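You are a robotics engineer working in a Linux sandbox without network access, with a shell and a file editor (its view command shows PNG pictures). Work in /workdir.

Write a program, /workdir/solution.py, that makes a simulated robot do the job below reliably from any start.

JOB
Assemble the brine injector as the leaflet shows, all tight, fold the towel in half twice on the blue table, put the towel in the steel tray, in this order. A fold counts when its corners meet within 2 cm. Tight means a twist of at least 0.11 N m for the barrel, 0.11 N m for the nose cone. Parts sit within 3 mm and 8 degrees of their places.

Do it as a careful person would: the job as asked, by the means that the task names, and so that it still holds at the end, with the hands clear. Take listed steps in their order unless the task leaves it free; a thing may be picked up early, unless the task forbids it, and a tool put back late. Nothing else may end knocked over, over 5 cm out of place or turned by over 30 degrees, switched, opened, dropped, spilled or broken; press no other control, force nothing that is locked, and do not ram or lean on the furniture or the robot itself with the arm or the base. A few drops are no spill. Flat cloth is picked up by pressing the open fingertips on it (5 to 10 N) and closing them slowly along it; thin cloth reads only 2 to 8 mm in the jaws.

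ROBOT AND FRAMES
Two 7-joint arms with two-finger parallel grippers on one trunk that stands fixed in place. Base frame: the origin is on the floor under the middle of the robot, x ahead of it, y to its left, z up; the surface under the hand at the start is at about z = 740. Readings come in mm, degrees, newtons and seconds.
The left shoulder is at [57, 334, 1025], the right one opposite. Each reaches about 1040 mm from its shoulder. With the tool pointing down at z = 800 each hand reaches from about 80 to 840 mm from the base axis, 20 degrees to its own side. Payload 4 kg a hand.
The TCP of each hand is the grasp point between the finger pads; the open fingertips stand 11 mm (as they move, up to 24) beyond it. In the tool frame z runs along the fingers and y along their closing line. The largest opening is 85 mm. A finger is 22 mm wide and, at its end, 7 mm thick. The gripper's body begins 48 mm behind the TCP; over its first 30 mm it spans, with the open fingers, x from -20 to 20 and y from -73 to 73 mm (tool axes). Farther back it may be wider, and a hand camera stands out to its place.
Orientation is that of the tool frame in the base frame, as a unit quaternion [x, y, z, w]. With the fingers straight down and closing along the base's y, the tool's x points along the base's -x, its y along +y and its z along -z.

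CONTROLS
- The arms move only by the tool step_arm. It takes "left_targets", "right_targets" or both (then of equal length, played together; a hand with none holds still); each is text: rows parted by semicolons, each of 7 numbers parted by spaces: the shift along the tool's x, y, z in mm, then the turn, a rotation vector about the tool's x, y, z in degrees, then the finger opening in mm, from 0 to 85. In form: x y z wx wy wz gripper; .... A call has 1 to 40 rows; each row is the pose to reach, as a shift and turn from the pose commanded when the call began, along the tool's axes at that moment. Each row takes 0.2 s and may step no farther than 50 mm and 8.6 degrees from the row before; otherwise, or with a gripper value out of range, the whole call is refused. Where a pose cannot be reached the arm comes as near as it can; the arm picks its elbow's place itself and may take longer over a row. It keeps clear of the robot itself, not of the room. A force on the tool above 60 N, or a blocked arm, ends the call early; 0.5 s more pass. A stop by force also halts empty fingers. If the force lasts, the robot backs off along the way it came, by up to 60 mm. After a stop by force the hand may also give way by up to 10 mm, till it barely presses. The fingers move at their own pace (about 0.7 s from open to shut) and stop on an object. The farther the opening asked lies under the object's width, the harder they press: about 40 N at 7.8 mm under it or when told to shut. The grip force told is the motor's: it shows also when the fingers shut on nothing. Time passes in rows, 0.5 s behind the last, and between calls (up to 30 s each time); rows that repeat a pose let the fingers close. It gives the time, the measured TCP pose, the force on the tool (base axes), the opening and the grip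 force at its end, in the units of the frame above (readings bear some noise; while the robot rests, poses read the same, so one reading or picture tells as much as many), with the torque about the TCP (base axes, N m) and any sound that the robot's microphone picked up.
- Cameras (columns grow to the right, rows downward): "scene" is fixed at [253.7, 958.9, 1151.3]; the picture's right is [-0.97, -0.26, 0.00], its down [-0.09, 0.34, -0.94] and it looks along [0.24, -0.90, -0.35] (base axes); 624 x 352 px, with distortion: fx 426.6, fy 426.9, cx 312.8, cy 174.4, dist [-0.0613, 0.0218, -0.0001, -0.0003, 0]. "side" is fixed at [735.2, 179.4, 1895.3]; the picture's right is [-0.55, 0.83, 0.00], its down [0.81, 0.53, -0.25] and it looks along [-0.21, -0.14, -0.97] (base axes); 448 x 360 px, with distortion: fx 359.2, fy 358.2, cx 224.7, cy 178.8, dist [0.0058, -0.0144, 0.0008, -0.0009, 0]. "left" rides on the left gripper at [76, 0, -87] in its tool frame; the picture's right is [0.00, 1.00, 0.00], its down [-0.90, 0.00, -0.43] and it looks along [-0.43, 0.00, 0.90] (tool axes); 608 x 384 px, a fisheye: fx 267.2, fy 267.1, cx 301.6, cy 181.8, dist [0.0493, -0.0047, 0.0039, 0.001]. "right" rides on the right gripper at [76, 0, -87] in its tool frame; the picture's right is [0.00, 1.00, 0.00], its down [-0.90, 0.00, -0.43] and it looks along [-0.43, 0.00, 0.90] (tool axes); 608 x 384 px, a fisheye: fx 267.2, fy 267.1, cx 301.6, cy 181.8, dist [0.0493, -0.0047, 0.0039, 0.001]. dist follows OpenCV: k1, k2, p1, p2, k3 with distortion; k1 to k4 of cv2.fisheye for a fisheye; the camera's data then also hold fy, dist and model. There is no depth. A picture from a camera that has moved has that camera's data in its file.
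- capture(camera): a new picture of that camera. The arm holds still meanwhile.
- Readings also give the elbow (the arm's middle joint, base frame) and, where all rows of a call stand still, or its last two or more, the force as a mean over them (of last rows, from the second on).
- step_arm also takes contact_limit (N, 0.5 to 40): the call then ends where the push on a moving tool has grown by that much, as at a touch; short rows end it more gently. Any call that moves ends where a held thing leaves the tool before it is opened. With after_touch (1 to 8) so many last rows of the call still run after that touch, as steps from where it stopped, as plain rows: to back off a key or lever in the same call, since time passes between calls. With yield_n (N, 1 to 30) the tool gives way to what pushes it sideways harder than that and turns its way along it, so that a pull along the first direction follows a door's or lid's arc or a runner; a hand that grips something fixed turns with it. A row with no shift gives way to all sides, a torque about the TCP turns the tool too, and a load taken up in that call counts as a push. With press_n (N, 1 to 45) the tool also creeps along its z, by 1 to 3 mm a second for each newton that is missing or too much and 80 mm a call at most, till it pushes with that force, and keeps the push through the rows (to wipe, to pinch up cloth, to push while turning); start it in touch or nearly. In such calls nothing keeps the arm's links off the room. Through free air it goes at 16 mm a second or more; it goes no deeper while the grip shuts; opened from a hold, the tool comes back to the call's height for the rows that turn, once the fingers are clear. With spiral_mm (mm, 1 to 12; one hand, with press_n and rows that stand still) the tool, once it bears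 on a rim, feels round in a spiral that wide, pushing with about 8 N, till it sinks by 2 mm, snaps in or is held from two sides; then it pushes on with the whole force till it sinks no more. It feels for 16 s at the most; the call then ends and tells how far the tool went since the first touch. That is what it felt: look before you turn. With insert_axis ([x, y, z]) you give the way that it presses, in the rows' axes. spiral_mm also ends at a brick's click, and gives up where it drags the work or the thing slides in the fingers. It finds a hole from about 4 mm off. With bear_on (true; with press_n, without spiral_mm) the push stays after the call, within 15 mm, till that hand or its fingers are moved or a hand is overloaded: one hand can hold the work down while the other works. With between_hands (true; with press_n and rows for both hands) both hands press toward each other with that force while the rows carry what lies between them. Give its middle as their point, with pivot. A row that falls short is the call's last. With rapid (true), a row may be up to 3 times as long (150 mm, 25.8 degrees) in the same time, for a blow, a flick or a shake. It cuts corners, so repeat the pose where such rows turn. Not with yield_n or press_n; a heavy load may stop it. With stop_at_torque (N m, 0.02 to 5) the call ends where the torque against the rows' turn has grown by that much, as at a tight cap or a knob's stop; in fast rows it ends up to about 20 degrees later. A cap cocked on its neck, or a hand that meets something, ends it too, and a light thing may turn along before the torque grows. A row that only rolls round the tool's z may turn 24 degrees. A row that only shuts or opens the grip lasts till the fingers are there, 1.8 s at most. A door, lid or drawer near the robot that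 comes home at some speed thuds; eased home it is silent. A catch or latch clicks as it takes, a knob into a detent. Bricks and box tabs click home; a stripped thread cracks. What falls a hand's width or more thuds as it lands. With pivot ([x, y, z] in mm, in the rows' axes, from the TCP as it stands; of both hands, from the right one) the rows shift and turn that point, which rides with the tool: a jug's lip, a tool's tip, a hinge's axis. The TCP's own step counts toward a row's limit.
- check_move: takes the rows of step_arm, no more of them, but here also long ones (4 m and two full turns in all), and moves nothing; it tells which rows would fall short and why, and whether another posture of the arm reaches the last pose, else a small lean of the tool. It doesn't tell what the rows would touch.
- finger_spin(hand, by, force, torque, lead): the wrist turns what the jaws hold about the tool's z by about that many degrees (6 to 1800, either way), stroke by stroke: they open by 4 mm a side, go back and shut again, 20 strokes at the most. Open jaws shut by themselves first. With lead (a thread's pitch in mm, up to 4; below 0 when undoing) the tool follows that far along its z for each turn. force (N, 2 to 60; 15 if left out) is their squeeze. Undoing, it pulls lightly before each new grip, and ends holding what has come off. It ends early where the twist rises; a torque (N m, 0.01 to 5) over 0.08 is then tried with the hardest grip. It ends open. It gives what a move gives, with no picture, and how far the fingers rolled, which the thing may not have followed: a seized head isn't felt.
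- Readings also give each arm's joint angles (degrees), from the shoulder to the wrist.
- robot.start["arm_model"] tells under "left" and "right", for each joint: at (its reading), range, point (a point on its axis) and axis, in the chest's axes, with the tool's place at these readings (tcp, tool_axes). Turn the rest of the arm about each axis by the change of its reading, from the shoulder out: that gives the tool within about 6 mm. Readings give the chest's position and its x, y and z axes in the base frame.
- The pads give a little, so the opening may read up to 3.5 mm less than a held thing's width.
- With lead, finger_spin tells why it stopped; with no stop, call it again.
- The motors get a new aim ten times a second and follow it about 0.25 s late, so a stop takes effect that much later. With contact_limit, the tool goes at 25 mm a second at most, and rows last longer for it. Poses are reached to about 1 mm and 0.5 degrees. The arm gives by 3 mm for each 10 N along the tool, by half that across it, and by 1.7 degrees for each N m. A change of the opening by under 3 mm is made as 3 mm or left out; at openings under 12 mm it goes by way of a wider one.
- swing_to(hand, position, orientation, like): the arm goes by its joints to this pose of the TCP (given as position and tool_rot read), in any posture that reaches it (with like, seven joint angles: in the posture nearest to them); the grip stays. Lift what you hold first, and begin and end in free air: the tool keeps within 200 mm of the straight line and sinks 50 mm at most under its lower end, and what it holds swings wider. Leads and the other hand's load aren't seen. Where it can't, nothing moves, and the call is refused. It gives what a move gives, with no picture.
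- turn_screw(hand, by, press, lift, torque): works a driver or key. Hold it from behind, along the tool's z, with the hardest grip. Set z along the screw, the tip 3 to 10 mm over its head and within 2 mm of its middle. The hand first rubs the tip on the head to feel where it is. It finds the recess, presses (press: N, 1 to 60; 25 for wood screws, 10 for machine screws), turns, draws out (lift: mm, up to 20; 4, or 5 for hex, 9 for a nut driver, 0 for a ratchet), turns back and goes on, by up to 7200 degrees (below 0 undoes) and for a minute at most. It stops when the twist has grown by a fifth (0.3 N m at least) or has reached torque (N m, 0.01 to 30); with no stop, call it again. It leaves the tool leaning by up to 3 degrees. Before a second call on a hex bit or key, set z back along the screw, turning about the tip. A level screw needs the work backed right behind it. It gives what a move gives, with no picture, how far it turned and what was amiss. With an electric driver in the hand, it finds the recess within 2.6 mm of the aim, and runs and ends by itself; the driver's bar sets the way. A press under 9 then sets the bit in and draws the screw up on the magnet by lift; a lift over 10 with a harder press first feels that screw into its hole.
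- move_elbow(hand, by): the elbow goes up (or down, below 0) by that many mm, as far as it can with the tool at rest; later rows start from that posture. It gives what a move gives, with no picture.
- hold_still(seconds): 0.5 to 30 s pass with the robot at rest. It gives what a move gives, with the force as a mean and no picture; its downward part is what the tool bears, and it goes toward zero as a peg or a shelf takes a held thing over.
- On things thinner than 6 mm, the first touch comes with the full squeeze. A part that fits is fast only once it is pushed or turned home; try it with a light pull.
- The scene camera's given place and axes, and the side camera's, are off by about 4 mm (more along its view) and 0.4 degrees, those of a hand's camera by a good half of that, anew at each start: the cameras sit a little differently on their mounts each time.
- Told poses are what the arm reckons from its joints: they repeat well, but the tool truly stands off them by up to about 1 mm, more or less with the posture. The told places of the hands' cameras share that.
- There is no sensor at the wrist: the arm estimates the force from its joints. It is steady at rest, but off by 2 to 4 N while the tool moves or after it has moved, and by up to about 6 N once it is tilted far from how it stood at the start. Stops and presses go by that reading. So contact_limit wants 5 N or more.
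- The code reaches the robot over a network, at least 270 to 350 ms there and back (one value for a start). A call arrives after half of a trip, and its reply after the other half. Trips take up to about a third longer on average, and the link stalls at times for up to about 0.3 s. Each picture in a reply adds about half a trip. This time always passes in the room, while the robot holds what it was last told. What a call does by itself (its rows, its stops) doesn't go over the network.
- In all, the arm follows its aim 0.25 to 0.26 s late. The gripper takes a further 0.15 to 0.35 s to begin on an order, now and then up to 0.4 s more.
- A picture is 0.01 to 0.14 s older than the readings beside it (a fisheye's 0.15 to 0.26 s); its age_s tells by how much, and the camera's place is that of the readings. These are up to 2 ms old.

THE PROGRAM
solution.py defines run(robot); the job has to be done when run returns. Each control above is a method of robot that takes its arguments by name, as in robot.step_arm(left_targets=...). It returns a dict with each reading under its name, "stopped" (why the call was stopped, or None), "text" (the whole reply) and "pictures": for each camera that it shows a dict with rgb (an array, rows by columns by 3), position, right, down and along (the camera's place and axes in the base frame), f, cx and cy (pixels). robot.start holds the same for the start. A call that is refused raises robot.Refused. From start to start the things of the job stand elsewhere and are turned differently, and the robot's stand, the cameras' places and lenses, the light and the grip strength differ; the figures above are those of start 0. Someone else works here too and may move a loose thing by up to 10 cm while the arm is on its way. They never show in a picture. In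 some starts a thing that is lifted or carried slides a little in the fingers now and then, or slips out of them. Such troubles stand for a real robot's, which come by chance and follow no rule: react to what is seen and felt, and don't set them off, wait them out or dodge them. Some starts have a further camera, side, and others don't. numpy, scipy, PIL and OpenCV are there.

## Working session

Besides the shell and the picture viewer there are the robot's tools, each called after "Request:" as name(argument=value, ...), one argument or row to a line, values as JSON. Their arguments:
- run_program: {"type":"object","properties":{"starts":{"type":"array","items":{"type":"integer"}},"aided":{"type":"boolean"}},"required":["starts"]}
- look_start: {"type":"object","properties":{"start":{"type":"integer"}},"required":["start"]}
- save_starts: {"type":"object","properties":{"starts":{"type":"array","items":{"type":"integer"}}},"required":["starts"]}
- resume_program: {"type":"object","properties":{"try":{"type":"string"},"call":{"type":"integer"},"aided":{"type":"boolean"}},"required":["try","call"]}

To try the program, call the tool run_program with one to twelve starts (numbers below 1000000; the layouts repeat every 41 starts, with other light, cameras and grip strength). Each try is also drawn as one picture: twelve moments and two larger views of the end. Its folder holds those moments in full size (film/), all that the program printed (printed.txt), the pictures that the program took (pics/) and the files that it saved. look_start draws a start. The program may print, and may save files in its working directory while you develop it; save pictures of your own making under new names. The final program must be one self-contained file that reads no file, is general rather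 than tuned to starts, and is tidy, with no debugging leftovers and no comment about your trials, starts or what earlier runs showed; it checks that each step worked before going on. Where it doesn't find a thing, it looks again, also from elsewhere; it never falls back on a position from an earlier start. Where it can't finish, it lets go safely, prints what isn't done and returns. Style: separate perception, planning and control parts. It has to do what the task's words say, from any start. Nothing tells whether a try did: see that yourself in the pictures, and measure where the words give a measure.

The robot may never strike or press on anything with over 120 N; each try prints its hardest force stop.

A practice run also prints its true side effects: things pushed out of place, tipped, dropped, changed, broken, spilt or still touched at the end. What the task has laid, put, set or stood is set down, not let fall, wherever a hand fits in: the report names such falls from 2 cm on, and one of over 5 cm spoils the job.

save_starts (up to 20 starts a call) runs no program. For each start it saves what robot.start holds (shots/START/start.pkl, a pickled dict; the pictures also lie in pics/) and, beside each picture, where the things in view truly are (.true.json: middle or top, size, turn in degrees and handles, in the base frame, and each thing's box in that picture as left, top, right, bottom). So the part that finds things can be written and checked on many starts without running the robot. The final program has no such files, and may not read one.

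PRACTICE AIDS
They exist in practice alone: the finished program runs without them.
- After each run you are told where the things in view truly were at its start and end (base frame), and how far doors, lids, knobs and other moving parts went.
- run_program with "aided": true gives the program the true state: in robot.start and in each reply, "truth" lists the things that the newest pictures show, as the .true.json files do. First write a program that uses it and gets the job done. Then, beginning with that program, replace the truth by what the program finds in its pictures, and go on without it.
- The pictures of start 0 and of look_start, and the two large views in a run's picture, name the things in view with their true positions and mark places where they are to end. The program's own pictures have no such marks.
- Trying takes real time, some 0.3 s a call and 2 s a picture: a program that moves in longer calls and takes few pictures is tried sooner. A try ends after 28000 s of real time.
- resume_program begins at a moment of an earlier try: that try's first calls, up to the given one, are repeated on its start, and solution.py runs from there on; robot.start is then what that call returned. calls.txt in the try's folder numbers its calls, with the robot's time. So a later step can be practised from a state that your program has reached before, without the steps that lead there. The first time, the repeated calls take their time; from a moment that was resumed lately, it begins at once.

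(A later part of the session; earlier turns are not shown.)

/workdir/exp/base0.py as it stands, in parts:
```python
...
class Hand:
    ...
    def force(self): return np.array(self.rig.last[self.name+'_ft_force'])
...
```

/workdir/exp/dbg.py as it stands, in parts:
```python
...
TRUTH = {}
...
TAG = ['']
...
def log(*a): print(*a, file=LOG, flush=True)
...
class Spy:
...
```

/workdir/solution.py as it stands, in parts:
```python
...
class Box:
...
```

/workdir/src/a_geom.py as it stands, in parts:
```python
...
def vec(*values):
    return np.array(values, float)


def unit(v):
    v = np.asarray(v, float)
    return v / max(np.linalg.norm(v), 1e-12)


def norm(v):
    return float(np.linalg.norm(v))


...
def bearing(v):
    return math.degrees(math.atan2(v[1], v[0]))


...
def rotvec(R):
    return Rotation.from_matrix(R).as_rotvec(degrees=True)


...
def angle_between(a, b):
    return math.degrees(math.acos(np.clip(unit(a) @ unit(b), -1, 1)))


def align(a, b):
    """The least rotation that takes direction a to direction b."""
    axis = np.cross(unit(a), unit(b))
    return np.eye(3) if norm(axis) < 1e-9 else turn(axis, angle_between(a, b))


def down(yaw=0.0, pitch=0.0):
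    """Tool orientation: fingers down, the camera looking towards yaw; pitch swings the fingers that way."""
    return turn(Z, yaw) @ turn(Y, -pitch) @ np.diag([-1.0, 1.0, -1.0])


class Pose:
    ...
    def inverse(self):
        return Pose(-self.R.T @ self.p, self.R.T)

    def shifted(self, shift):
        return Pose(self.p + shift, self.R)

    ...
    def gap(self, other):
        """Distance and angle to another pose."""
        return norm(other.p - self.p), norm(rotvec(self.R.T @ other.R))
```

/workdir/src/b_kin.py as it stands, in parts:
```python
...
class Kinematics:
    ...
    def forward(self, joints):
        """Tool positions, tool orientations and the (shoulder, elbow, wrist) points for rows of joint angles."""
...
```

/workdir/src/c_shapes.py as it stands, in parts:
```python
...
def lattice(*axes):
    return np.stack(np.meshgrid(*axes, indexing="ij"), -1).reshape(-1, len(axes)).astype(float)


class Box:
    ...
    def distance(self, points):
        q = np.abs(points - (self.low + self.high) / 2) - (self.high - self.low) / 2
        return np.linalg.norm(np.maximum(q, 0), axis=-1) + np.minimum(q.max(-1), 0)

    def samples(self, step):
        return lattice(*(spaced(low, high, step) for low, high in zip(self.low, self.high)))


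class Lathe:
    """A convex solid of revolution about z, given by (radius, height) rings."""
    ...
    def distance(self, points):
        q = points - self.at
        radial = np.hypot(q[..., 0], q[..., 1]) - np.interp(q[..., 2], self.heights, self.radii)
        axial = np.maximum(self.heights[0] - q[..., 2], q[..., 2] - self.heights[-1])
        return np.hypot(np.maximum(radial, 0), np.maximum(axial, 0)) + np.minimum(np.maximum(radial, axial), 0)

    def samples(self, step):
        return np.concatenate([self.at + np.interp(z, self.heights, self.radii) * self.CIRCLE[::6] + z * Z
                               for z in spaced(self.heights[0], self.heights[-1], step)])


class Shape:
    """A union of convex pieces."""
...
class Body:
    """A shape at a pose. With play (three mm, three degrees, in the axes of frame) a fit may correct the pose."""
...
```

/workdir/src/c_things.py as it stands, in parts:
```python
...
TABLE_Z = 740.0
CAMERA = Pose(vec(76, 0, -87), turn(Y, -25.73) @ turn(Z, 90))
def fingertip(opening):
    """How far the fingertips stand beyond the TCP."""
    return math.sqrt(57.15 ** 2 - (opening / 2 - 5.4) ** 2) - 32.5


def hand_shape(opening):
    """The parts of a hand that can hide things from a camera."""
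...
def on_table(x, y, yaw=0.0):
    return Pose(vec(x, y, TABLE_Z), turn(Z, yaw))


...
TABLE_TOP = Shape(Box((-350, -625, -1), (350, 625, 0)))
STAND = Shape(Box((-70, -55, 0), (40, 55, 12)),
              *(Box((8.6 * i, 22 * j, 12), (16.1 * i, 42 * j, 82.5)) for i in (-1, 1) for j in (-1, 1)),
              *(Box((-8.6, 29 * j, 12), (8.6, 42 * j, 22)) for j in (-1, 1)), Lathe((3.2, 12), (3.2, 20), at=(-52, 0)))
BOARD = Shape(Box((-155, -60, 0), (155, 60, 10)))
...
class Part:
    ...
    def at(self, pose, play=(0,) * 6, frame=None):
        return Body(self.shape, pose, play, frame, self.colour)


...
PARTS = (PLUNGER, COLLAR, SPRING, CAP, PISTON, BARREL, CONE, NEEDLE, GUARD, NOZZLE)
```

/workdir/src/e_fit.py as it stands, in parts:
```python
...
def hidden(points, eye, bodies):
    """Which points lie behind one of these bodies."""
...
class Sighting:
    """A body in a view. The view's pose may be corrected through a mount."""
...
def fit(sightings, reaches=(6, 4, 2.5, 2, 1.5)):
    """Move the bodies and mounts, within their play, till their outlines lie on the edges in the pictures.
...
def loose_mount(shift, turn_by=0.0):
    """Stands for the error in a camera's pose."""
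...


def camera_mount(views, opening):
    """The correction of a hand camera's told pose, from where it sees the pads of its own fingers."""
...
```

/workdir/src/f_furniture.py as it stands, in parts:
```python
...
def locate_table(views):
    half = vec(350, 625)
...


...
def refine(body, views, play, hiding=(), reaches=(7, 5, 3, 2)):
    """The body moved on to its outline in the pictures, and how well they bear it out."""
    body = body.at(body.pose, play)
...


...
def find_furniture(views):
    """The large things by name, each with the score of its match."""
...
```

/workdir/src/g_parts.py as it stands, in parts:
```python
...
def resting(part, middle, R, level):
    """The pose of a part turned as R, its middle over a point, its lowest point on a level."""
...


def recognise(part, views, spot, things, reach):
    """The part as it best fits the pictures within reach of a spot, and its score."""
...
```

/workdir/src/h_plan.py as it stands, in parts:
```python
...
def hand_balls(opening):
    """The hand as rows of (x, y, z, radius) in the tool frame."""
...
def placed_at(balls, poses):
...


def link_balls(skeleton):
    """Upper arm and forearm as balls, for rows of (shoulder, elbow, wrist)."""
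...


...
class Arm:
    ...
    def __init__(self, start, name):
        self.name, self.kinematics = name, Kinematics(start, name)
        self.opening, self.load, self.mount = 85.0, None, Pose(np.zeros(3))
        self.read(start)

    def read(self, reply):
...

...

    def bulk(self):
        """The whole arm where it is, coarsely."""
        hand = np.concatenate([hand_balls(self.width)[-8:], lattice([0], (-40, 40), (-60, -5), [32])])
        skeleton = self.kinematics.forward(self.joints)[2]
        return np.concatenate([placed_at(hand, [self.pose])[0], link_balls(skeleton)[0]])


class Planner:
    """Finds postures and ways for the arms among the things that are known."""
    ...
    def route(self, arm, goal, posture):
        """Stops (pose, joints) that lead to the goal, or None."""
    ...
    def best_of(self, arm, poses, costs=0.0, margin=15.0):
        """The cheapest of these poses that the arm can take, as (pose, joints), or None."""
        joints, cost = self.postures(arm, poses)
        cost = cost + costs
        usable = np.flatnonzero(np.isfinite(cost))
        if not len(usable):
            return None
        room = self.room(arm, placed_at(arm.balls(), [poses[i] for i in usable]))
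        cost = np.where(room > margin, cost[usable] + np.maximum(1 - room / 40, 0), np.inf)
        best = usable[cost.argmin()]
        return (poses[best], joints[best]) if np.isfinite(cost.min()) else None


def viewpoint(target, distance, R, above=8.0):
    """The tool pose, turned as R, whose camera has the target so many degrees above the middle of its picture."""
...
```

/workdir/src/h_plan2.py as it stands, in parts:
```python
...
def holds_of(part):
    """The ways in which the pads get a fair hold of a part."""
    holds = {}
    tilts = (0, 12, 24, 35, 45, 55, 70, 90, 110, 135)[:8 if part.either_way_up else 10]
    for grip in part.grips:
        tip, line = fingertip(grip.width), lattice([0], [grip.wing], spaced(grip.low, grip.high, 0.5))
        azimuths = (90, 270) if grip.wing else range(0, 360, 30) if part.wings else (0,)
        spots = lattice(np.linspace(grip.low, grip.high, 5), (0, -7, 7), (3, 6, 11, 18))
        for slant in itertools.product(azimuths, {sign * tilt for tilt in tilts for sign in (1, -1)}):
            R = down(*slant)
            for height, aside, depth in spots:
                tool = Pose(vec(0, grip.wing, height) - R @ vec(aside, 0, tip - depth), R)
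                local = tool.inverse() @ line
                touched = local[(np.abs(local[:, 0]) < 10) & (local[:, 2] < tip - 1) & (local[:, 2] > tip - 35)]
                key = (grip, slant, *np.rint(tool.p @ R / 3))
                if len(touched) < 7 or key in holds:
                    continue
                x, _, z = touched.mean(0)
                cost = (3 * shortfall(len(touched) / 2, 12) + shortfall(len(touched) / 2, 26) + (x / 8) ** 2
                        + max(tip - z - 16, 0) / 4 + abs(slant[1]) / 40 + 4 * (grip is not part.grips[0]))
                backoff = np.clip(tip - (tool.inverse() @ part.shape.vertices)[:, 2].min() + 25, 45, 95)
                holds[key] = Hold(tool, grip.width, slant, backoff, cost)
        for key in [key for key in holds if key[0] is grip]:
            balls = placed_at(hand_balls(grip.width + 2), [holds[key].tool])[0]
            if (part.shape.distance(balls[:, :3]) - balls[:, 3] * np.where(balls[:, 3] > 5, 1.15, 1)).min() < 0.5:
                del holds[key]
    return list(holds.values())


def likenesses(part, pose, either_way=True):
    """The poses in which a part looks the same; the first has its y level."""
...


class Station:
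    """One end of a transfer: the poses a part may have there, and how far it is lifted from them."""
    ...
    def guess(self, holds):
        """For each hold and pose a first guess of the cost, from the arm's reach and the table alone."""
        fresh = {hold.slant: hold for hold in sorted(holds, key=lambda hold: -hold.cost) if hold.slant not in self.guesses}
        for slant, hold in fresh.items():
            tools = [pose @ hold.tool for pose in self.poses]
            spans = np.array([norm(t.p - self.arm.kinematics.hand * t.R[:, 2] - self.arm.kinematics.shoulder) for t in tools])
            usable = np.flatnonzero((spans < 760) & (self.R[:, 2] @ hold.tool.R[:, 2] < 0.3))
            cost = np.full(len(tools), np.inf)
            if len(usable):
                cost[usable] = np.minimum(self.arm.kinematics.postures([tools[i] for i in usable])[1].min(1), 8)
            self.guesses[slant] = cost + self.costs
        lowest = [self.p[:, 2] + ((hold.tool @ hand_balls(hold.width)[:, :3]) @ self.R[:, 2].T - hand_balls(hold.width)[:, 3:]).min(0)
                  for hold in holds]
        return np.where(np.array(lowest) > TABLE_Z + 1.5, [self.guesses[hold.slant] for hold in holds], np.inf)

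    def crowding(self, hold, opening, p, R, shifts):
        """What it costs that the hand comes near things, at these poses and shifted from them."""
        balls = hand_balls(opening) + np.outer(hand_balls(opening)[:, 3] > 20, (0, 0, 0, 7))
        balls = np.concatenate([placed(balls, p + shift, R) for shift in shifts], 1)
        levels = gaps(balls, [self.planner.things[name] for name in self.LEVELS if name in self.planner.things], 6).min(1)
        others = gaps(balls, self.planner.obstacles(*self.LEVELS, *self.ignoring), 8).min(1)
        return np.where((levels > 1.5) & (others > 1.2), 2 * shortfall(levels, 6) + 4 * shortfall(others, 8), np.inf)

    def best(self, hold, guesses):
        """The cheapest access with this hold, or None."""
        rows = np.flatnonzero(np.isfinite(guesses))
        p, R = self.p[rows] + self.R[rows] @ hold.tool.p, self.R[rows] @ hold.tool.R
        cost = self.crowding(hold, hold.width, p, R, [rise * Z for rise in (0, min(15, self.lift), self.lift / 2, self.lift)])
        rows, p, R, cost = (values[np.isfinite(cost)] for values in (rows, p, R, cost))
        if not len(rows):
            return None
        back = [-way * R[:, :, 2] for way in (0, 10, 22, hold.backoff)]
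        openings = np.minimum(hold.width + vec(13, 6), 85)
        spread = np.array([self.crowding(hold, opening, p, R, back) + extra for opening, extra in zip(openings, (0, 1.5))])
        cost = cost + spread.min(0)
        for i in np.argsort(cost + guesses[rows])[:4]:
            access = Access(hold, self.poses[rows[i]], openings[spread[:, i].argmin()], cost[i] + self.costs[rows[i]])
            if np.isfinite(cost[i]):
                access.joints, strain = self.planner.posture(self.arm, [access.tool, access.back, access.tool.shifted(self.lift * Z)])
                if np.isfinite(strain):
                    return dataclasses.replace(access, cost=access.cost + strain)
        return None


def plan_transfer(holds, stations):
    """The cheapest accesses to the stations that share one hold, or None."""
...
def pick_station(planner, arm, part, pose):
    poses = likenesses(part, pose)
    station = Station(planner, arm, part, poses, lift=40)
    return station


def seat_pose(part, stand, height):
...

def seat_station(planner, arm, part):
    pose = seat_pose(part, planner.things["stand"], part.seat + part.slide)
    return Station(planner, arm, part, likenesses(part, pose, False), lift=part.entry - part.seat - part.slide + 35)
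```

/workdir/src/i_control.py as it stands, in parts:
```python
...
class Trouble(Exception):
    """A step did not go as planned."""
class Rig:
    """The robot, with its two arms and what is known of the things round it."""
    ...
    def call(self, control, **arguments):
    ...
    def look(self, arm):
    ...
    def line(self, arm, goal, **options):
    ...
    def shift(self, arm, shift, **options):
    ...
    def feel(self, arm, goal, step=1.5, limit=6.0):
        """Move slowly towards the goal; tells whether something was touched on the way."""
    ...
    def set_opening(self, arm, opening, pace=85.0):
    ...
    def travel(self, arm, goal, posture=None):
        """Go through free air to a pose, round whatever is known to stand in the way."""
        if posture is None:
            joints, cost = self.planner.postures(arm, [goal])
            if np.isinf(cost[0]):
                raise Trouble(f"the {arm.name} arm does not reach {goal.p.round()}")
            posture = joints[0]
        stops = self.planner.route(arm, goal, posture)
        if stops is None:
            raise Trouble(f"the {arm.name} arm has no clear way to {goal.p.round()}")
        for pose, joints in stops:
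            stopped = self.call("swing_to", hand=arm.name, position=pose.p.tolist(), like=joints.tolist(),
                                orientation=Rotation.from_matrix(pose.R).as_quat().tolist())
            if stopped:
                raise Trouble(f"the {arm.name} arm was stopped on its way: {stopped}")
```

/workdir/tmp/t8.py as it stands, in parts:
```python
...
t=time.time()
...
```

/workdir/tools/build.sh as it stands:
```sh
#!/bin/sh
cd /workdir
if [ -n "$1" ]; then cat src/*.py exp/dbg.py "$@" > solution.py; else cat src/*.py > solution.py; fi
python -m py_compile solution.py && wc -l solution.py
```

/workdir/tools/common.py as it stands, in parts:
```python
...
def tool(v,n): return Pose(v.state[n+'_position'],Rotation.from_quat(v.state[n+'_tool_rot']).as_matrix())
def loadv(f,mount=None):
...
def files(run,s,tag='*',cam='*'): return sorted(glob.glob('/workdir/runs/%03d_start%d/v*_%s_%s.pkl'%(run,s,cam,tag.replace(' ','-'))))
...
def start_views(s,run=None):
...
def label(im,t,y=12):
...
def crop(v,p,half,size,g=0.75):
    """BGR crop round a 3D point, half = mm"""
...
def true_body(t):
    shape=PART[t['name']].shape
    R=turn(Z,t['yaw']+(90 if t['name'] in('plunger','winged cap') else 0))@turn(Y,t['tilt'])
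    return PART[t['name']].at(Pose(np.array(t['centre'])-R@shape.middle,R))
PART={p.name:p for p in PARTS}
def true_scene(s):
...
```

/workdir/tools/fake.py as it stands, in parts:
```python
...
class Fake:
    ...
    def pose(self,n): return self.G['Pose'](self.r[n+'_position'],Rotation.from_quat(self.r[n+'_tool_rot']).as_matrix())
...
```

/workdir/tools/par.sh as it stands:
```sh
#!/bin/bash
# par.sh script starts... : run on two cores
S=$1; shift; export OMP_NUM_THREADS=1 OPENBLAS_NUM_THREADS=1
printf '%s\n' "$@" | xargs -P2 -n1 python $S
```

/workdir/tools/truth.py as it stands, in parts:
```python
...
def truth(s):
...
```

```bash
cd /workdir && python - <<'EOF'
s=open('src/h_plan2.py').read()
s=s.replace("key = (grip, slant, *np.rint(tool.p @ R / 3))","key = (grip, slant, *np.rint(tool.p @ R / min(3, (grip.high - grip.low) / 7)))")
s=s.replace("(0, -7, 7), (3, 6, 11, 18))","(0, -7, 7) if grip.high - grip.low < 25 else [0], (3, 5, 8, 12, 18))")
open('src/h_plan2.py','w').write(s)
s=open('tools/common.py').read()
s=s.replace("""    return PART[t['name']].at(Pose(np.array(t['centre'])-R@shape.middle,R))""","""    return PART[t['name']].at(resting(PART[t['name']],t['centre'],R,t['foot_top_z'][0]))""")
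open('tools/common.py','w').write(s)
EOF
time tools/par.sh tmp/t8.py $(seq 0 19) | sort -n
```

```text
 0 |plu 0 0 |col -12 2 |spr 12 2 |cap 0 3 |pis 0 0 |bar 45 3 |con 0 2 |nee 0 2 |gua -90 3 |noz -55 7
 1 |plu 0 0 |col -12 2 |spr 12 2 |cap 0 3 |pis 12 1 |bar -55 3 |con 0 2 |nee 0 2 |gua 90 3 |noz NONE
 2 |plu 0 0 |col -12 4 |spr 12 2 |cap 0 3 |pis 0 1 |bar -90 3 |con 0 2 |nee 0 2 |gua NONE |noz 12 5
 3 |plu 0 0 |col 12 2 |spr -12 2 |cap 0 3 |pis 0 0 |bar -55 3 |con 0 2 |nee 0 2 |gua NONE |noz 24 5
 4 |plu 0 0 |col -45 10 |spr -12 2 |cap 0 3 |pis 0 1 |bar 55 5 |con 0 2 |nee 0 2 |gua NONE |noz 24 10
 5 |plu 0 0 |col 12 4 |spr 12 2 |cap 0 3 |pis 12 1 |bar 24 4 |con 0 2 |nee 0 2 |gua 90 3 |noz -55 8
 6 |plu 0 0 |col -12 2 |spr 12 2 |cap 0 3 |pis 0 1 |bar 55 3 |con 0 2 |nee 0 2 |gua NONE |noz NONE
 7 |plu -12 0 |col -12 2 |spr 12 2 |cap 0 3 |pis 0 0 |bar 24 2 |con 0 2 |nee 0 2 |gua -90 3 |noz NONE
 8 |plu -12 0 |col -12 5 |spr 12 2 |cap 0 3 |pis 0 0 |bar -45 2 |con 0 2 |nee 0 2 |gua -90 3 |noz NONE
 9 |plu -12 0 |col -12 2 |spr -12 2 |cap 0 3 |pis -24 2 |bar 12 4 |con 12 4 |nee -12 3 |gua 90 5 |noz -70 8
10 |plu 0 0 |col NONE |spr 12 2 |cap 0 3 |pis 0 0 |bar 35 3 |con 0 3 |nee 0 2 |gua NONE |noz -70 8
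11 |plu 0 0 |col -12 2 |spr 12 2 |cap 0 3 |pis 24 2 |bar 45 3 |con 0 3 |nee 0 2 |gua -90 5 |noz NONE
12 |plu 0 0 |col 24 4 |spr 12 2 |cap 0 3 |pis 12 1 |bar 35 2 |con 24 3 |nee 0 2 |gua NONE |noz NONE
13 |plu 0 0 |col 12 4 |spr 12 2 |cap 0 3 |pis 0 0 |bar -35 2 |con 12 3 |nee 0 2 |gua 90 4 |noz NONE
14 |plu 0 0 |col -12 5 |spr 12 2 |cap 0 3 |pis 0 1 |bar -70 3 |con 0 2 |nee 0 2 |gua NONE |noz NONE
15 |plu 0 0 |col -12 2 |spr 12 2 |cap 0 3 |pis 0 0 |bar -45 3 |con 0 2 |nee 0 2 |gua -45 2 |noz 55 7
16 |plu 0 0 |col 0 6 |spr NONE |cap 0 3 |pis 0 0 |bar -55 3 |con 0 2 |nee 0 2 |gua NONE |noz NONE
17 |plu 0 0 |col -12 2 |spr 12 2 |cap 0 3 |pis 0 0 |bar 70 4 |con 0 2 |nee 0 2 |gua -90 5 |noz 24 5
18 |plu 0 0 |col 12 2 |spr 12 2 |cap 0 3 |pis 12 3 |bar 55 3 |con 0 2 |nee 0 2 |gua -70 2 |noz NONE
19 |plu 0 0 |col -12 4 |spr 12 2 |cap 0 3 |pis 0 0 |bar 45 4 |con 0 2 |nee 0 2 |gua 90 4 |noz -70 11
real	1m15.832s
user	2m27.451s
sys	0m1.215s
```

```bash
cd /workdir && python - <<'EOF'
s=open('src/h_plan2.py').read()
s=s.replace("(0, -7, 7) if grip.high - grip.low < 25 else [0], (3, 5, 8, 12, 18))","(0, -7, 7), (2, 3.5, 5, 8, 12, 18))")
s=s.replace("np.rint(tool.p @ R / min(3, (grip.high - grip.low) / 7))","np.rint(tool.p @ R / min(1.5, (grip.high - grip.low) / 7))")
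s=s.replace("""    station = Station(planner, arm, part, poses, lift=40)
    return station""","""    return Station(planner, arm, part, poses, lift=40)""")
s=s.replace("""            self.guesses[slant] = cost + self.costs
""","""            self.guesses[slant] = cost + self.costs + self.skew(self.R @ hold.tool.R)
""")
s=s.replace("""        cost = cost + spread.min(0)
""","""        cost = cost + spread.min(0) + self.skew(R)
""")
s=s.replace("""    def crowding(""","""    @staticmethod
    def skew(R):
        \"\"\"What it costs that the fingers don't close on a level line.\"\"\"
        return (R[:, 2, 1] / 0.25) ** 2

    def crowding(""")
open('src/h_plan2.py','w').write(s)
EOF
cat > tmp/t9.py <<'EOF'
import sys; sys.path.insert(0,'tools')
from common import *
def desc(a): 
    t=a.tool; return 'slant %s cost %.1f+%.1f open %d z %s y %s hold %s'%(a.hold.slant,a.hold.cost,a.cost,a.opening,t.R[:,2],t.R[:,1],a.hold.tool.p)
for s,name in [(4,'dose collar'),(0,'dose collar'),(1,'wide nozzle'),(7,'wide nozzle'),(13,'wide nozzle'),(18,'wide nozzle'),(3,'needle guard'),(6,'needle guard')]:
    rig,V=start_views(s); rig.things.update(true_scene(s))
    for p in PARTS:
        if p.name==name:
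            A,B=pick_station(rig.planner,rig.left,p,rig.things[p.name].pose),seat_station(rig.planner,rig.left,p)
            print(s,name,rig.things[name].middle,rig.things[name].axis,rig.things['stand'].pose.p)
            for n,st in (('pick',[A]),('seat',[B]),('both',[A,B])):
                t=time.time(); best,c=plan_transfer(holds_of(p),st)
                print('  ',n,'%.1fs'%(time.time()-t),best and desc(best[-1]))
            break
        rig.things[p.name]=p.at(seat_pose(p,rig.things['stand'],p.seat))
EOF
python tmp/t9.py
```

```text
4 dose collar [492.   300.   749.49] [-0.74  0.06  0.67] [580. 220. 740.]
   pick 0.3s slant (0, -45) cost 2.5+7.0 open 27 z [ 0.15  0.34 -0.93] y [0.41 0.83 0.37] hold [13.73  0.   27.73]
   seat 0.4s slant (0, 12) cost 0.8+3.3 open 34 z [ 0.    0.21 -0.98] y [-1.  0.  0.] hold [-4.35  0.   27.46]
   both 0.4s slant (0, -45) cost 4.2+3.5 open 34 z [-0.   -0.71 -0.71] y [-1.  0.  0.] hold [ 9.84  0.   33.74]
0 dose collar [523. 210. 747.] [0. 0. 1.] [630. 170. 740.]
   pick 0.1s slant (0, 0) cost 0.5+0.5 open 34 z [ 0.  0. -1.] y [ 0.93 -0.37  0.  ] hold [ 0.    0.   27.92]
   seat 0.3s slant (0, 12) cost 0.8+3.3 open 34 z [ 0.    0.21 -0.98] y [-1.  0.  0.] hold [-4.35  0.   27.46]
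   both 0.5s slant (0, 12) cost 2.0+0.2 open 34 z [ 0.    0.21 -0.98] y [-1.  0.  0.] hold [-4.66  0.   32.43]
1 wide nozzle [401.  236.  744.5] [-0.57 -0.82  0.  ] [580. 170. 740.]
   pick 0.4s slant (0, -90) cost 3.1+1.4 open 28 z [-0.  0. -1.] y [-0.82  0.57  0.  ] hold [22.61  0.   20.  ]
   seat 0.6s slant (0, 12) cost 0.6+0.8 open 28 z [ 0.2   0.05 -0.98] y [-0.26  0.97  0.  ] hold [-2.62  0.   32.34]
   both 0.1s None
7 wide nozzle [811.  431.  747.5] [-0.37 -0.93  0.  ] [680. 270. 740.]
   pick 0.1s slant (0, -70) cost 3.0+1.2 open 28 z [ 0.13  0.32 -0.94] y [-0.93  0.37  0.  ] hold [22.23  0.    5.64]
   seat 0.6s slant (0, 12) cost 0.6+0.8 open 28 z [ 0.18  0.1  -0.98] y [-0.5   0.87  0.  ] hold [-2.62  0.   32.34]
   both 0.2s None
13 wide nozzle [578.  445.  744.5] [0.21 0.98 0.  ] [530. 120. 740.]
   pick 0.1s slant (0, -90) cost 6.4+1.3 open 20 z [ 0. -0. -1.] y [ 0.98 -0.21  0.  ] hold [22.62  0.   33.  ]
   seat 0.6s slant (0, 12) cost 0.6+0.8 open 28 z [ 0.18  0.1  -0.98] y [-0.5   0.87  0.  ] hold [-2.62  0.   32.34]
   both 0.1s None
18 wide nozzle [610.  449.  745.5] [-0.67  0.74  0.  ] [630. 220. 740.]
   pick 0.1s slant (0, 90) cost 6.4+0.7 open 20 z [ 0.  0. -1.] y [-0.74 -0.67 -0.  ] hold [-22.62   0.    33.  ]
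   seat 0.6s slant (0, 12) cost 0.6+0.8 open 28 z [ 0.2   0.05 -0.98] y [-0.26  0.97  0.  ] hold [-2.62  0.   32.34]
   both 0.1s slant (0, 55) cost 8.0+0.0 open 20 z [ 0.58  0.58 -0.57] y [-0.71  0.71  0.  ] hold [-22.54   0.    42.99]
3 needle guard [620. 361. 747.] [-0.12  0.99  0.  ] [580. 170. 740.]
   pick 0.3s None
   seat 0.1s slant (0, 0) cost 0.0+0.5 open 27 z [ 0.  0. -1.] y [-0.71  0.71  0.  ] hold [ 0.    0.   46.88]
   both 0.1s None
6 needle guard [511. 295. 747.] [1.   0.03 0.  ] [680. 220. 740.]
   pick 0.1s None
   seat 0.1s slant (0, 0) cost 0.0+0.6 open 27 z [ 0.  0. -1.] y [-0.71  0.71  0.  ] hold [ 0.    0.   45.38]
   both 0.1s None
```

```bash
cd /workdir && python - <<'EOF'
s=open('tools/common.py').read()
s=s.replace("""    return PART[t['name']].at(resting(PART[t['name']],t['centre'],R,t['foot_top_z'][0]))""","""    p=resting(PART[t['name']],t['centre'],R,max(740,t['foot_top_z'][0])); q=Pose(np.array(t['centre'])-R@shape.middle,R)
    return PART[t['name']].at(p if abs(p.p[2]-q.p[2])<1.1 else q)""")
open('tools/common.py','w').write(s)
EOF
cat > tmp/t10.py <<'EOF'
import sys; sys.path.insert(0,'tools')
from common import *
ims=[]
for s in (2,3,4,10,12,14,16):
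  for n in ('needle guard','wide nozzle'):
    f=files(5,s,n)
    if not f: continue
    v=loadv(f[0]); b=true_body(v.truth[n]) if n in v.truth else true_body(truth(s)[n])
    ims.append(label(crop(v,b.middle,75,310,0.8),'%s %d t%d'%(n,s,truth(s)[n]['tilt'])))
rows=[np.hstack((ims[i:i+5]+[ims[0]*0]*5)[:5]) for i in range(0,len(ims),5)]
cv2.imwrite('tmp/a.png',np.vstack(rows))
EOF
python tmp/t10.py; time tools/par.sh tmp/t8.py $(seq 0 19) | sort -n
```

```text
 0 |plu 0 0 |col 12 2 |spr 0 2 |cap 35 7 |pis 0 0 |bar 45 2 |con 0 2 |nee 0 2 |gua -90 3 |noz -45 6
 1 |plu 0 0 |col 12 2 |spr 0 2 |cap -35 6 |pis 12 1 |bar -45 3 |con 0 2 |nee 0 2 |gua 90 3 |noz 24 5
 2 |plu 0 0 |col -12 5 |spr 12 2 |cap 35 6 |pis 0 1 |bar 24 2 |con 0 2 |nee 0 2 |gua 90 9 |noz 12 5
 3 |plu 0 0 |col -12 2 |spr 12 2 |cap 35 6 |pis 0 0 |bar -45 2 |con 0 2 |nee 0 2 |gua NONE |noz 24 4
 4 |plu 0 0 |col -35 10 |spr 12 2 |cap 35 6 |pis 0 1 |bar -55 5 |con 0 2 |nee 0 2 |gua -90 7 |noz 24 10
 5 |plu 0 0 |col 12 4 |spr 0 2 |cap 35 6 |pis 12 1 |bar 24 1 |con 0 2 |nee 0 2 |gua -90 3 |noz -45 6
 6 |plu 0 0 |col 12 2 |spr 0 2 |cap -35 6 |pis 0 1 |bar -55 3 |con 0 2 |nee 0 2 |gua NONE |noz NONE
 7 |plu -12 0 |col 12 2 |spr 0 2 |cap 35 7 |pis 0 0 |bar 24 2 |con 0 2 |nee 0 2 |gua 12 6 |noz NONE
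 8 |plu 12 0 |col -12 4 |spr 0 2 |cap 35 6 |pis 0 0 |bar -45 2 |con 0 2 |nee 0 2 |gua -90 3 |noz NONE
 9 |plu -12 0 |col 12 2 |spr -12 2 |cap 35 6 |pis 24 2 |bar 55 3 |con 12 6 |nee 12 2 |gua -90 3 |noz -70 6
10 |plu 0 0 |col NONE |spr 0 2 |cap 35 6 |pis 0 0 |bar 12 1 |con -12 2 |nee 0 2 |gua NONE |noz -70 6
11 |plu 0 0 |col 12 2 |spr 0 2 |cap -35 6 |pis -24 2 |bar 45 3 |con 0 4 |nee 0 2 |gua 12 5 |noz NONE
12 |plu 0 0 |col 24 4 |spr 0 2 |cap 35 6 |pis 12 1 |bar 35 3 |con 24 3 |nee 0 2 |gua NONE |noz -70 7
13 |plu 0 0 |col 12 3 |spr 0 2 |cap 35 6 |pis 0 0 |bar 35 3 |con 12 3 |nee 0 2 |gua 90 3 |noz -70 8
14 |plu 0 0 |col -12 4 |spr 0 2 |cap 35 6 |pis 0 1 |bar -70 3 |con 0 2 |nee 0 2 |gua -90 7 |noz NONE
15 |plu 0 0 |col 12 2 |spr 12 2 |cap 35 6 |pis 0 0 |bar -45 3 |con 0 2 |nee 0 2 |gua 45 2 |noz 12 8
16 |plu 0 0 |col -12 8 |spr NONE |cap 35 6 |pis 0 0 |bar -55 3 |con 0 2 |nee 0 2 |gua NONE |noz NONE
17 |plu 0 0 |col 12 2 |spr 0 2 |cap 35 6 |pis 0 0 |bar 70 4 |con 0 2 |nee 0 2 |gua -90 3 |noz 24 5
18 |plu 0 0 |col 12 2 |spr 0 2 |cap 35 6 |pis 12 2 |bar 45 3 |con 0 2 |nee 0 2 |gua 0 3 |noz 24 5
19 |plu 0 0 |col 12 4 |spr 0 2 |cap 35 6 |pis 0 0 |bar 24 5 |con 0 2 |nee 0 2 |gua -90 4 |noz -70 9
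real	1m41.127s
user	3m19.721s
sys	0m1.245s
```

View /workdir/tmp/a.png

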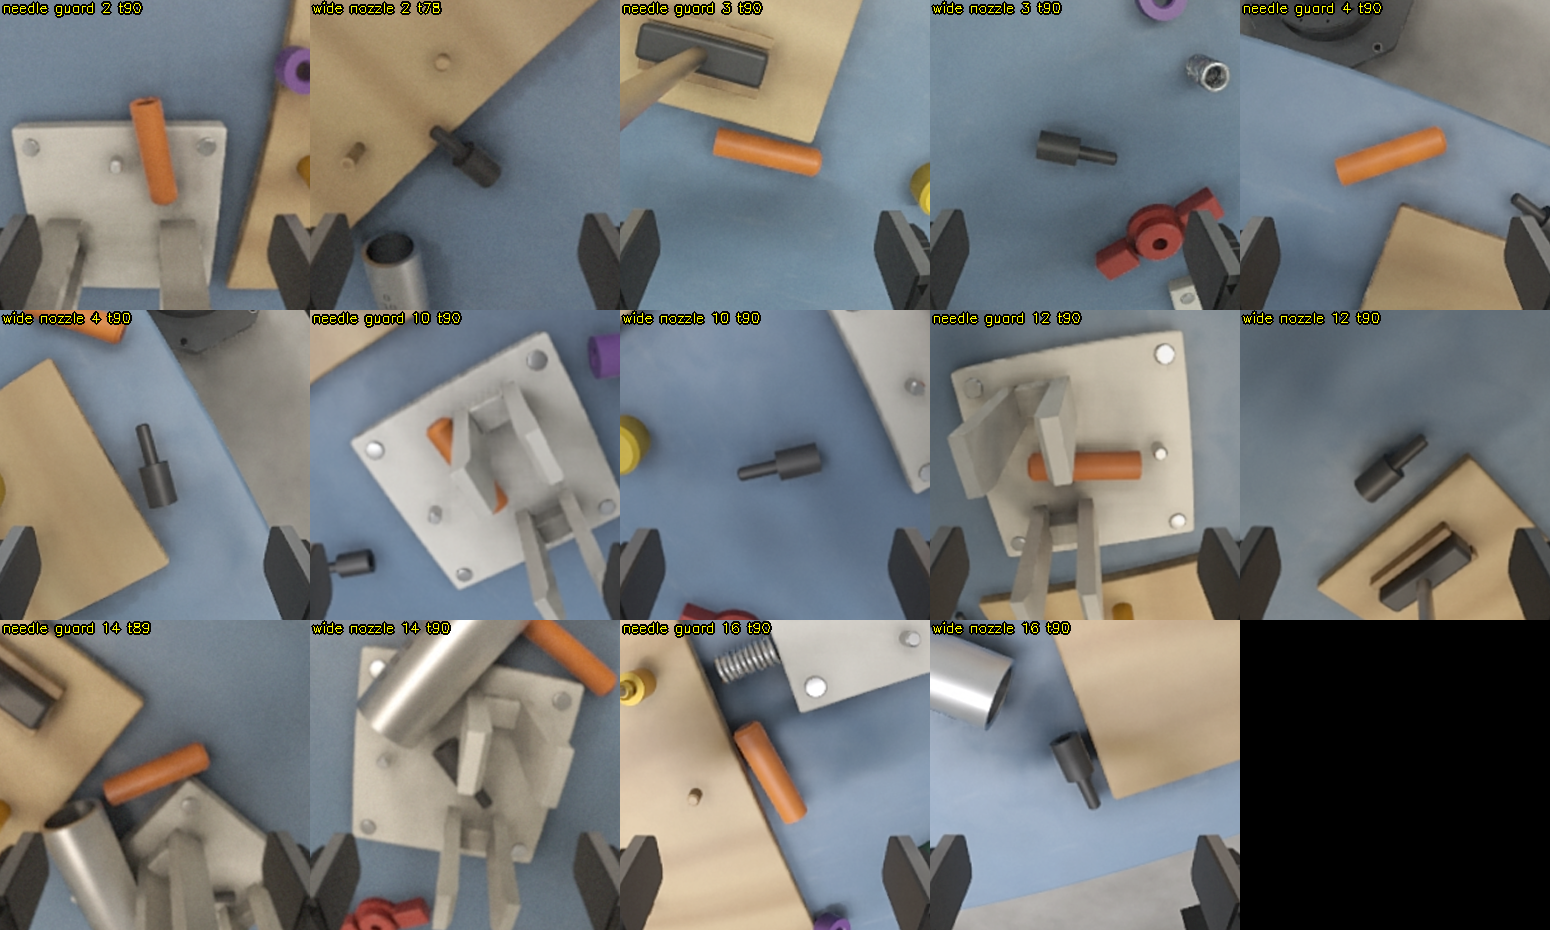

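```bash
cd /workdir && python - <<'EOF'
s=open('src/h_plan2.py').read()
s=s.replace("""        spots = lattice(np.linspace(grip.low, grip.high, 5), (0, -7, 7), (2, 3.5, 5, 8, 12, 18))
""","""        spots = lattice(np.linspace(grip.high, grip.low, 5), (0, -7, 7), (2, 3.5, 5, 8, 12, 18))
""")
s=s.replace("""def seat_station(""","""def matched(part, old, new):
    \"\"\"Of the poses in which the part looks as at the new one, that nearest to the old.\"\"\"
    if part.wings:
        return min(likenesses(part, new), key=lambda pose: old.gap(pose)[1])
    axis = new.R[:, 2] * (np.sign(new.R[:, 2] @ old.R[:, 2]) if part.either_way_up else 1)
    R = align(old.R[:, 2], axis) @ old.R
    return Pose(new @ part.shape.middle - R @ part.shape.middle, R)


def seat_station(""")
open('src/h_plan2.py','w').write(s)
s=open('src/h_plan.py').read()
s=s.replace('''    def bulk(self):
        """The whole arm where it is, coarsely."""
        hand = np.concatenate([hand_balls(self.width)[-8:], lattice([0], (-40, 40), (-60, -5), [32])])
        skeleton = self.kinematics.forward(self.joints)[2]
        return np.concatenate([placed_at(hand, [self.pose])[0], link_balls(skeleton)[0]])
''','''    def bulk(self):
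        """The whole arm, coarsely: where it is and where it is bound for."""
        poses, joints = zip((self.pose, self.joints), *self.bound_for)
        side = self.width / 2
        hand = np.concatenate([hand_balls(self.width)[-8:], lattice([0], (-1, 1), [0], [0]) * (side + 8) + (0, 0, 2, 22),
                               lattice([0], (-1, 1), (-70, -32), [30]) * (1, 28 + side / 3, 1, 1)])
        return np.concatenate([placed_at(hand, poses), link_balls(self.kinematics.forward(joints)[2])], 1).reshape(-1, 4)
''')
s=s.replace("""        self.opening, self.load, self.mount = 85.0, None, Pose(np.zeros(3))
""","""        self.opening, self.load, self.mount = 85.0, None, Pose(np.zeros(3))
        self.bound_for = []
""")
s=s.replace('''        usable = np.flatnonzero(np.isfinite(cost))
        if not len(usable):''','''        usable = np.flatnonzero(np.isfinite(cost))
        if not len(usable):''')
s+='''

def unseen(points, pose, bodies):
    """The share of the points that these bodies hide from the camera of a hand at this pose."""
    return hidden(points, pose @ CAMERA.p, bodies).mean()
'''
open('src/h_plan.py','w').write(s)
s=open('src/i_control.py').read()
s=s.replace('''        for pose, joints in stops:
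            stopped''','''        for pose, joints in stops:
            if max(arm.pose.gap(pose)) < 0.3:
                continue
            stopped''')
s+='''
    def travel_to_best(self, arm, poses, costs=0.0, margin=15.0):
        """Go to the cheapest of these poses that there is a way to."""
        costs = np.zeros(len(poses)) + costs
        for _ in range(4):
            best = self.planner.best_of(arm, poses, costs, margin)
            if best is None:
                break
            if self.planner.route(arm, *best):
                return self.travel(arm, *best)
            costs[[max(best[0].gap(pose)) < 35 for pose in poses]] = np.inf
        raise Trouble(f"the {arm.name} arm has no way to {poses[0].p.round()}")
'''
open('src/i_control.py','w').write(s)
s=open('src/g_parts.py').read()
s+='''

def line_up(part, held, bearer, views, things):
    """A held part and the thing that is to take it, fitted together to the holding hand's picture and a second one.

    Returns both bodies and how well the pictures bear out each."""
    pads = Pose(held.frame @ (12 * Z), held.frame.R)
    held = part.at(held.pose, (3, 0.6, 3, 1.2, 6, 2), pads)
    stand = things["stand"]
    target = stand if bearer == "stand" else things[bearer].at(things[bearer].pose, (1.2, 1.2, 1.2, 1, 1, 0))
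    others = [body for name, body in things.items() if name not in ("table", "table top", "board")]
    sightings = []
    for view, mount in zip(views, (loose_mount(0.7, 0.1), loose_mount(1.5, 0.2))):
        around = [*view.hiding, *others]
        sightings.append([Sighting(view, held, mount, around, 0.8),
                          Sighting(view, target, mount, [held, *(b for b in around if b is not things[bearer])], 1.0),
                          Sighting(view, stand, mount, [held, *(b for b in around if b is not stand)], 3.0, 0.15)])
    fit(sum(sightings, []), (7, 5, 3, 2, 1.5))
    return held, target, [[s.support for s in row] for row in sightings], sightings
'''
open('src/g_parts.py','w').write(s)
EOF
cat > exp/e5.py <<'EOF'
BEARER = dict(zip(PARTS, ['stand', 'plunger', 'plunger', 'plunger', 'plunger', 'piston', 'barrel', 'nose cone', 'needle', 'stand']))
def tb(n):
    t = TRUTH[n]; return '%s t%d y%d z%s' % (t['centre'], t['tilt'], t['yaw'], t['foot_top_z'])
def truth_scene(rig):
    T = TRUTH; th = rig.things; t = np.array(T['blue table']['top'])
    th['table top'] = Body(TABLE_TOP, Pose(t)); th['stand'] = Body(STAND, Pose(t + [-50, 245, 0]), colour='white')
    b = T['drying board']; th['board'] = Body(BOARD, on_table(*b['centre'][:2], b['yaw'] + 90))
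    th['towel'] = Body(Shape(Box((-130, -130, 0), (130, 130, 70))), on_table(*T['towel']['centre'][:2]))
    for n in PART:
        if n in T: th[n] = true_body(n)
def opening_scene(robot):
    robot = Spy(robot); rig = robot.rig = Rig(robot); L, R = rig.arms
    V = [rig.view(a, robot.start['pictures'][a.name]) for a in rig.arms]
    table, _ = locate_table(V)
    rig.things['lid'] = Body(Shape(Box((0, -600, 0), (340, 500, 265))), table)
    TAG[0] = 'over'
    for i, (arm, y) in enumerate(((L, 330), (R, -170))):
        poses = [Pose(vec(table.p[0] + dx, table.p[1] + y, 1065), down(yaw, pitch)) for dx in (-30, -80, -130, -200) for yaw in (160, 180, 200) for pitch in (-20, -30)]
        rig.travel_to_best(arm, poses, np.arange(len(poses)) / 12)
        V.append(rig.look(arm))
        arm.mount = camera_mount(V[i::2], arm.width)
        for v in V[i::2]: v.pose = v.pose @ arm.mount
    del rig.things['lid']
    rig.things.update({n: b for n, (b, sc) in find_furniture(V).items()})
    return robot, rig
def close_look(rig, arm, body, avoid=None):
    C = [(yaw, pitch, d) for yaw in range(0, 360, 20) for pitch in (0, -20, 20, -40, -60) for d in (170, 210)]
    poses = [viewpoint(body.middle, d, down(yaw, pitch), 4) for yaw, pitch, d in C]
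    pts = body.pose @ body.shape.samples(15); obst = [b for n, b in rig.things.items() if b is not body and n not in ('table', 'table top', 'board')]
    obst = [b for b in obst if norm(b.middle - body.middle) < 120 + b.shape.extent]
    cost = np.array([(d - 170) / 40 + 6 * unseen(pts[::max(1, len(pts) // 12)], P, obst) + (0 if avoid is None else abs(angle_between(P @ CAMERA.p - body.middle, avoid @ CAMERA.p - body.middle) - 45) / 12 + avoid.gap(P)[1] / 60) for P, (yaw, pitch, d) in zip(poses, C)])
    rig.travel_to_best(arm, poses, cost)
    return rig.look(arm)
def park(rig):
    S = rig.things['stand'].pose
    rig.travel_to_best(rig.right, [Pose(S @ vec(x, -300, 210), down(yaw, -65)) for x in (-60, -120) for yaw in (-75, -90, -105, -120)])
def take(rig, part, station):
    L = rig.left; th = rig.things
    def plan():
        best, c = plan_transfer(holds_of(part), [pick_station(rig.planner, L, part, th[part.name].pose), station()])
        if best is None: raise Trouble('no plan')
        log('plan', part.name, best[0].hold.slant, 'cost %.1f' % c, 'hold', best[0].hold.tool.p, 'open', best[0].opening, best[1].opening, 'place z', best[1].tool.R[:, 2], 'y', best[1].tool.R[:, 1])
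        return best
    TAG[0] = part.name + ' look'
    pick, place = plan()
    views = [close_look(rig, L, th[part.name], pick.back)]
    for attempt in range(4):
        if norm(true_body(part.name).middle - th[part.name].middle) > 10:
            log('MOVED'); th[part.name] = true_body(part.name); pick, place = plan(); views = [close_look(rig, L, th[part.name], pick.back)]
        rig.travel(L, pick.back, pick.joints[1])
        if abs(L.opening - pick.opening) > 2: rig.set_opening(L, pick.opening)
        views.append(rig.look(L))
        if norm(true_body(part.name).middle - th[part.name].middle) > 10: continue
        body, score = recognise(part, views[-2:], th[part.name].middle, th, 12)
        log('seen', body.middle, body.axis, 'score %.2f' % score, 'truth', tb(part.name))
        new = matched(part, pick.part, body.pose); gap = pick.part.gap(new)
        th[part.name] = body
        if gap[0] < 3.5 and gap[1] < 7: pick.part = new; break
        pick, place = plan()
    TAG[0] = part.name + ' pick'
    rig.line(L, pick.back)
    rig.line(L, pick.tool @ Pose(-8 * Z), step=5, rest=0, contact_limit=8)
    rig.feel(L, pick.tool, 1.0)
    rig.line(L, pick.tool)
    rig.set_opening(L, 0)
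    L.load = part.at(L.pose.inverse() @ pick.part); del th[part.name]
    rig.line(L, L.pose.shifted(40 * Z), step=8)
    if abs(L.width - pick.hold.width) > 4: raise Trouble('width %.1f' % L.width)
    return place
def helper_in(rig, target):
    L, R = rig.arms
    C = [(yaw, pitch, d) for yaw in range(-150, -29, 15) for pitch in (-85, -72, -60) for d in (235, 275, 320)]
    poses = [viewpoint(target, d, down(yaw, pitch), 15) for yaw, pitch, d in C]
    pts = np.concatenate([L.pose @ L.load.pose @ L.load.shape.samples(15)[::3], target + 4 * Lathe.CIRCLE[::6]])
    obst = [Body(hand_shape(L.width), L.pose), rig.things['stand'], rig.things['leaflet']]
    own = (L.pose @ CAMERA.p - target) * [1, 1, 0]
    cost = np.array([(d - 235) / 50 + (pitch + 85) / 30 + 6 * unseen(pts, P, obst) + 1.5 * (unit((P.p - target) * [1, 1, 0]) @ unit(own)) ** 2 for P, (yaw, pitch, d) in zip(poses, C)])
    rig.travel_to_best(R, poses, cost, 25)
def carry_in(rig, part, place):
    L, R = rig.arms; th = rig.things; S = th['stand']
    rise = part.entry - part.seat - part.slide
    want = place.part.shifted((rise + 8) * Z)
    rig.travel(L, want.shifted(27 * Z) @ L.load.pose.inverse(), place.joints[2])
    rig.line(L, want @ L.load.pose.inverse(), step=10)
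    TAG[0] = part.name + ' align'
    L.bound_for = [(place.tool, place.joints[0]), (place.back, place.joints[1])]
    helper_in(rig, want.p); L.bound_for = []
    for it in range(3):
        views = [rig.look(L), rig.look(R)]
        held, target, sup, _ = line_up(part, part.at(L.pose @ L.load.pose, frame=L.pose), BEARER[part], views, th)
        d = held.pose.inverse() @ (L.pose @ L.load.pose)
        L.load = part.at(L.pose.inverse() @ held.pose)
        top = target.pose @ (vec(part.place, 0, part.entry) if BEARER[part] == 'stand' else target.shape.height * Z)
        goal = Pose(top + 6 * Z, want.R)
        log('align', 'held', held.middle, held.axis, 'change', d.p, rotvec(d.R), 'top', top, target.axis, 'off', (goal.p - held.pose.p), 'sup', np.round(sup, 2).tolist(), 'truth', tb(part.name))
        off = held.pose.gap(goal)
        rig.line(L, goal @ L.load.pose.inverse(), step=4, rest=2)
        if norm((goal.p - held.pose.p)[:2]) < 0.4 and off[1] < 1: break
    return top
def insert(rig, part, place, top):
    L, R = rig.arms; th = rig.things; S = th['stand']
    def bottom(): return (L.pose @ L.load.pose).p[2] - TABLE_Z
    def to(z, **kw):
        r = rig.feel(L, L.pose.shifted((z - bottom()) * Z), **kw); log('   bottom at %.1f' % bottom()); return r
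    TAG[0] = part.name + ' insert'
    stop = to(part.entry - 5, step=1.0)
    if stop: rig.look(R); rig.look(L)
    if not stop and bottom() > part.seat + part.slide + 12: stop = to(part.seat + part.slide + 8, step=4, limit=7)
    if not stop: stop = to(part.seat + part.slide - (0 if part.slide > 10 else 6 + part.slide), step=1.0)
    if part.joint == 'push' or (stop and bottom() > part.seat + part.slide + 12):
        for lim in (10, 10, 10) if part.joint == 'push' else (6,):
            to(bottom() - 14, step=0.6, limit=lim); rig.call('hold_still', seconds=0.5)
    rig.look(R); log('in', tb(part.name))
    if L.force[2] > 8: rig.shift(L, 0.25 * (L.force[2] - 3) * Z, step=2)
    rig.set_opening(L, place.opening, 4)
    rig.line(L, L.pose @ Pose(-place.hold.backoff * Z), step=10)
    L.load = None
    TAG[0] = part.name + ' done'
    rig.look(R); rig.look(L); log('DONE', part.name, tb(part.name))
    th[part.name] = true_body(part.name)
def screw(rig, part):
    L, R = rig.arms; th = rig.things
    park(rig)
    holds = [h for h in holds_of(part) if h.slant[1] == 0 and abs(h.tool.p[0]) < 1]
    pose = Pose(th[part.name].middle - part.shape.middle)
    (a,), c = plan_transfer(holds, [Station(rig.planner, L, part, likenesses(part, pose, False), 10)])
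    log('screw hold', a.hold.tool.p, a.opening)
    rig.travel(L, a.back, a.joints[1]); rig.set_opening(L, a.opening)
    rig.line(L, a.tool, step=4, contact_limit=6)
    TAG[0] = part.name + ' screw'
    for i in range(5):
        rig.call('finger_spin', hand='left', by=720, force=15, torque=0.16, lead=2); log('SPIN', rig.reply['text'][-50:], L.joints)
        rig.look(R); log(tb(part.name))
        if 'twist' in rig.reply['text'] and i > 0: break
    rig.line(L, L.pose.shifted(45 * Z), step=10)
    rig.look(R); log('SCREWED', part.name, tb(part.name)); th[part.name] = true_body(part.name)
def run(robot):
    robot, rig = opening_scene(robot); L, R = rig.arms; th = rig.things
    try:
        for n in PART:
            if n in TRUTH: th[n] = true_body(n)
        th['towel'] = Body(Shape(Box((-130, -130, 0), (130, 130, 70))), on_table(*TRUTH['towel']['centre'][:2]))
        park(rig); TAG[0] = 'stand'; V = []
        for yaw in (230, 130):
            rig.travel_to_best(L, [viewpoint(th['stand'].pose @ vec(-10, 0, 35), d, down(yaw + dy, pitch)) for d in (215, 240) for dy in (-15, 0, 15) for pitch in (0, -15, 15)]); V.append(rig.look(L))
        th['stand'], sup = refine(th['stand'], V, (5, 5, 1.5, 0, 0, 2), [th[n] for n in PART if n in th], (5, 3, 2, 1.5)); log('stand', th['stand'].pose.p, bearing(th['stand'].pose.R[:, 0]), sup)
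        for n in PART:
            if n in TRUTH: th[n] = true_body(n)
        spots = [vec(x, y, 770) for x in range(400, 620, 20) for y in range(100, 560, 20)]
        spot = max(spots, key=lambda p: min(b.distance(p[None])[0] for n, b in th.items() if n not in ('table', 'table top')))
        rig.travel_to_best(L, [Pose(spot + 30 * Z, down(yaw)) for yaw in range(0, 360, 30)])
        for w in (40, 14):
            rig.set_opening(L, w); rig.line(L, Pose(spot * [1, 1, 0] + (745 + fingertip(w)) * Z, L.pose.R), step=8)
            rig.feel(L, L.pose.shifted(-12 * Z), 0.4); rig.call('hold_still', seconds=0.5); log('TOUCH', w, L.width, 'tip z', L.pose.p[2] - fingertip(L.width), L.force)
            rig.shift(L, 30 * Z, step=10)
        for part in PARTS:
            log('=====', part.name)
            place = take(rig, part, lambda: seat_station(rig.planner, L, part))
            top = carry_in(rig, part, place)
            insert(rig, part, place, top)
            if part.joint == 'screw': screw(rig, part)
            park(rig)
    except Exception:
        log('FAIL', traceback.format_exc())
EOF
tools/build.sh exp/e5.py && python tools/fake.py 0; tail -5 tmp/fake/log.txt
```

```text
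1671 solution.py
0 sim 51 cpu 6.5 ['FAIL Traceback (most recent call last):']
  File "solution.py", line 1477, in call
    r = getattr(self.robot, name)(**kw)
        ~~~~~~~^^^^^^^^^^^^^^^^^^
AttributeError: 'Fake' object has no attribute 'hold_still'
```

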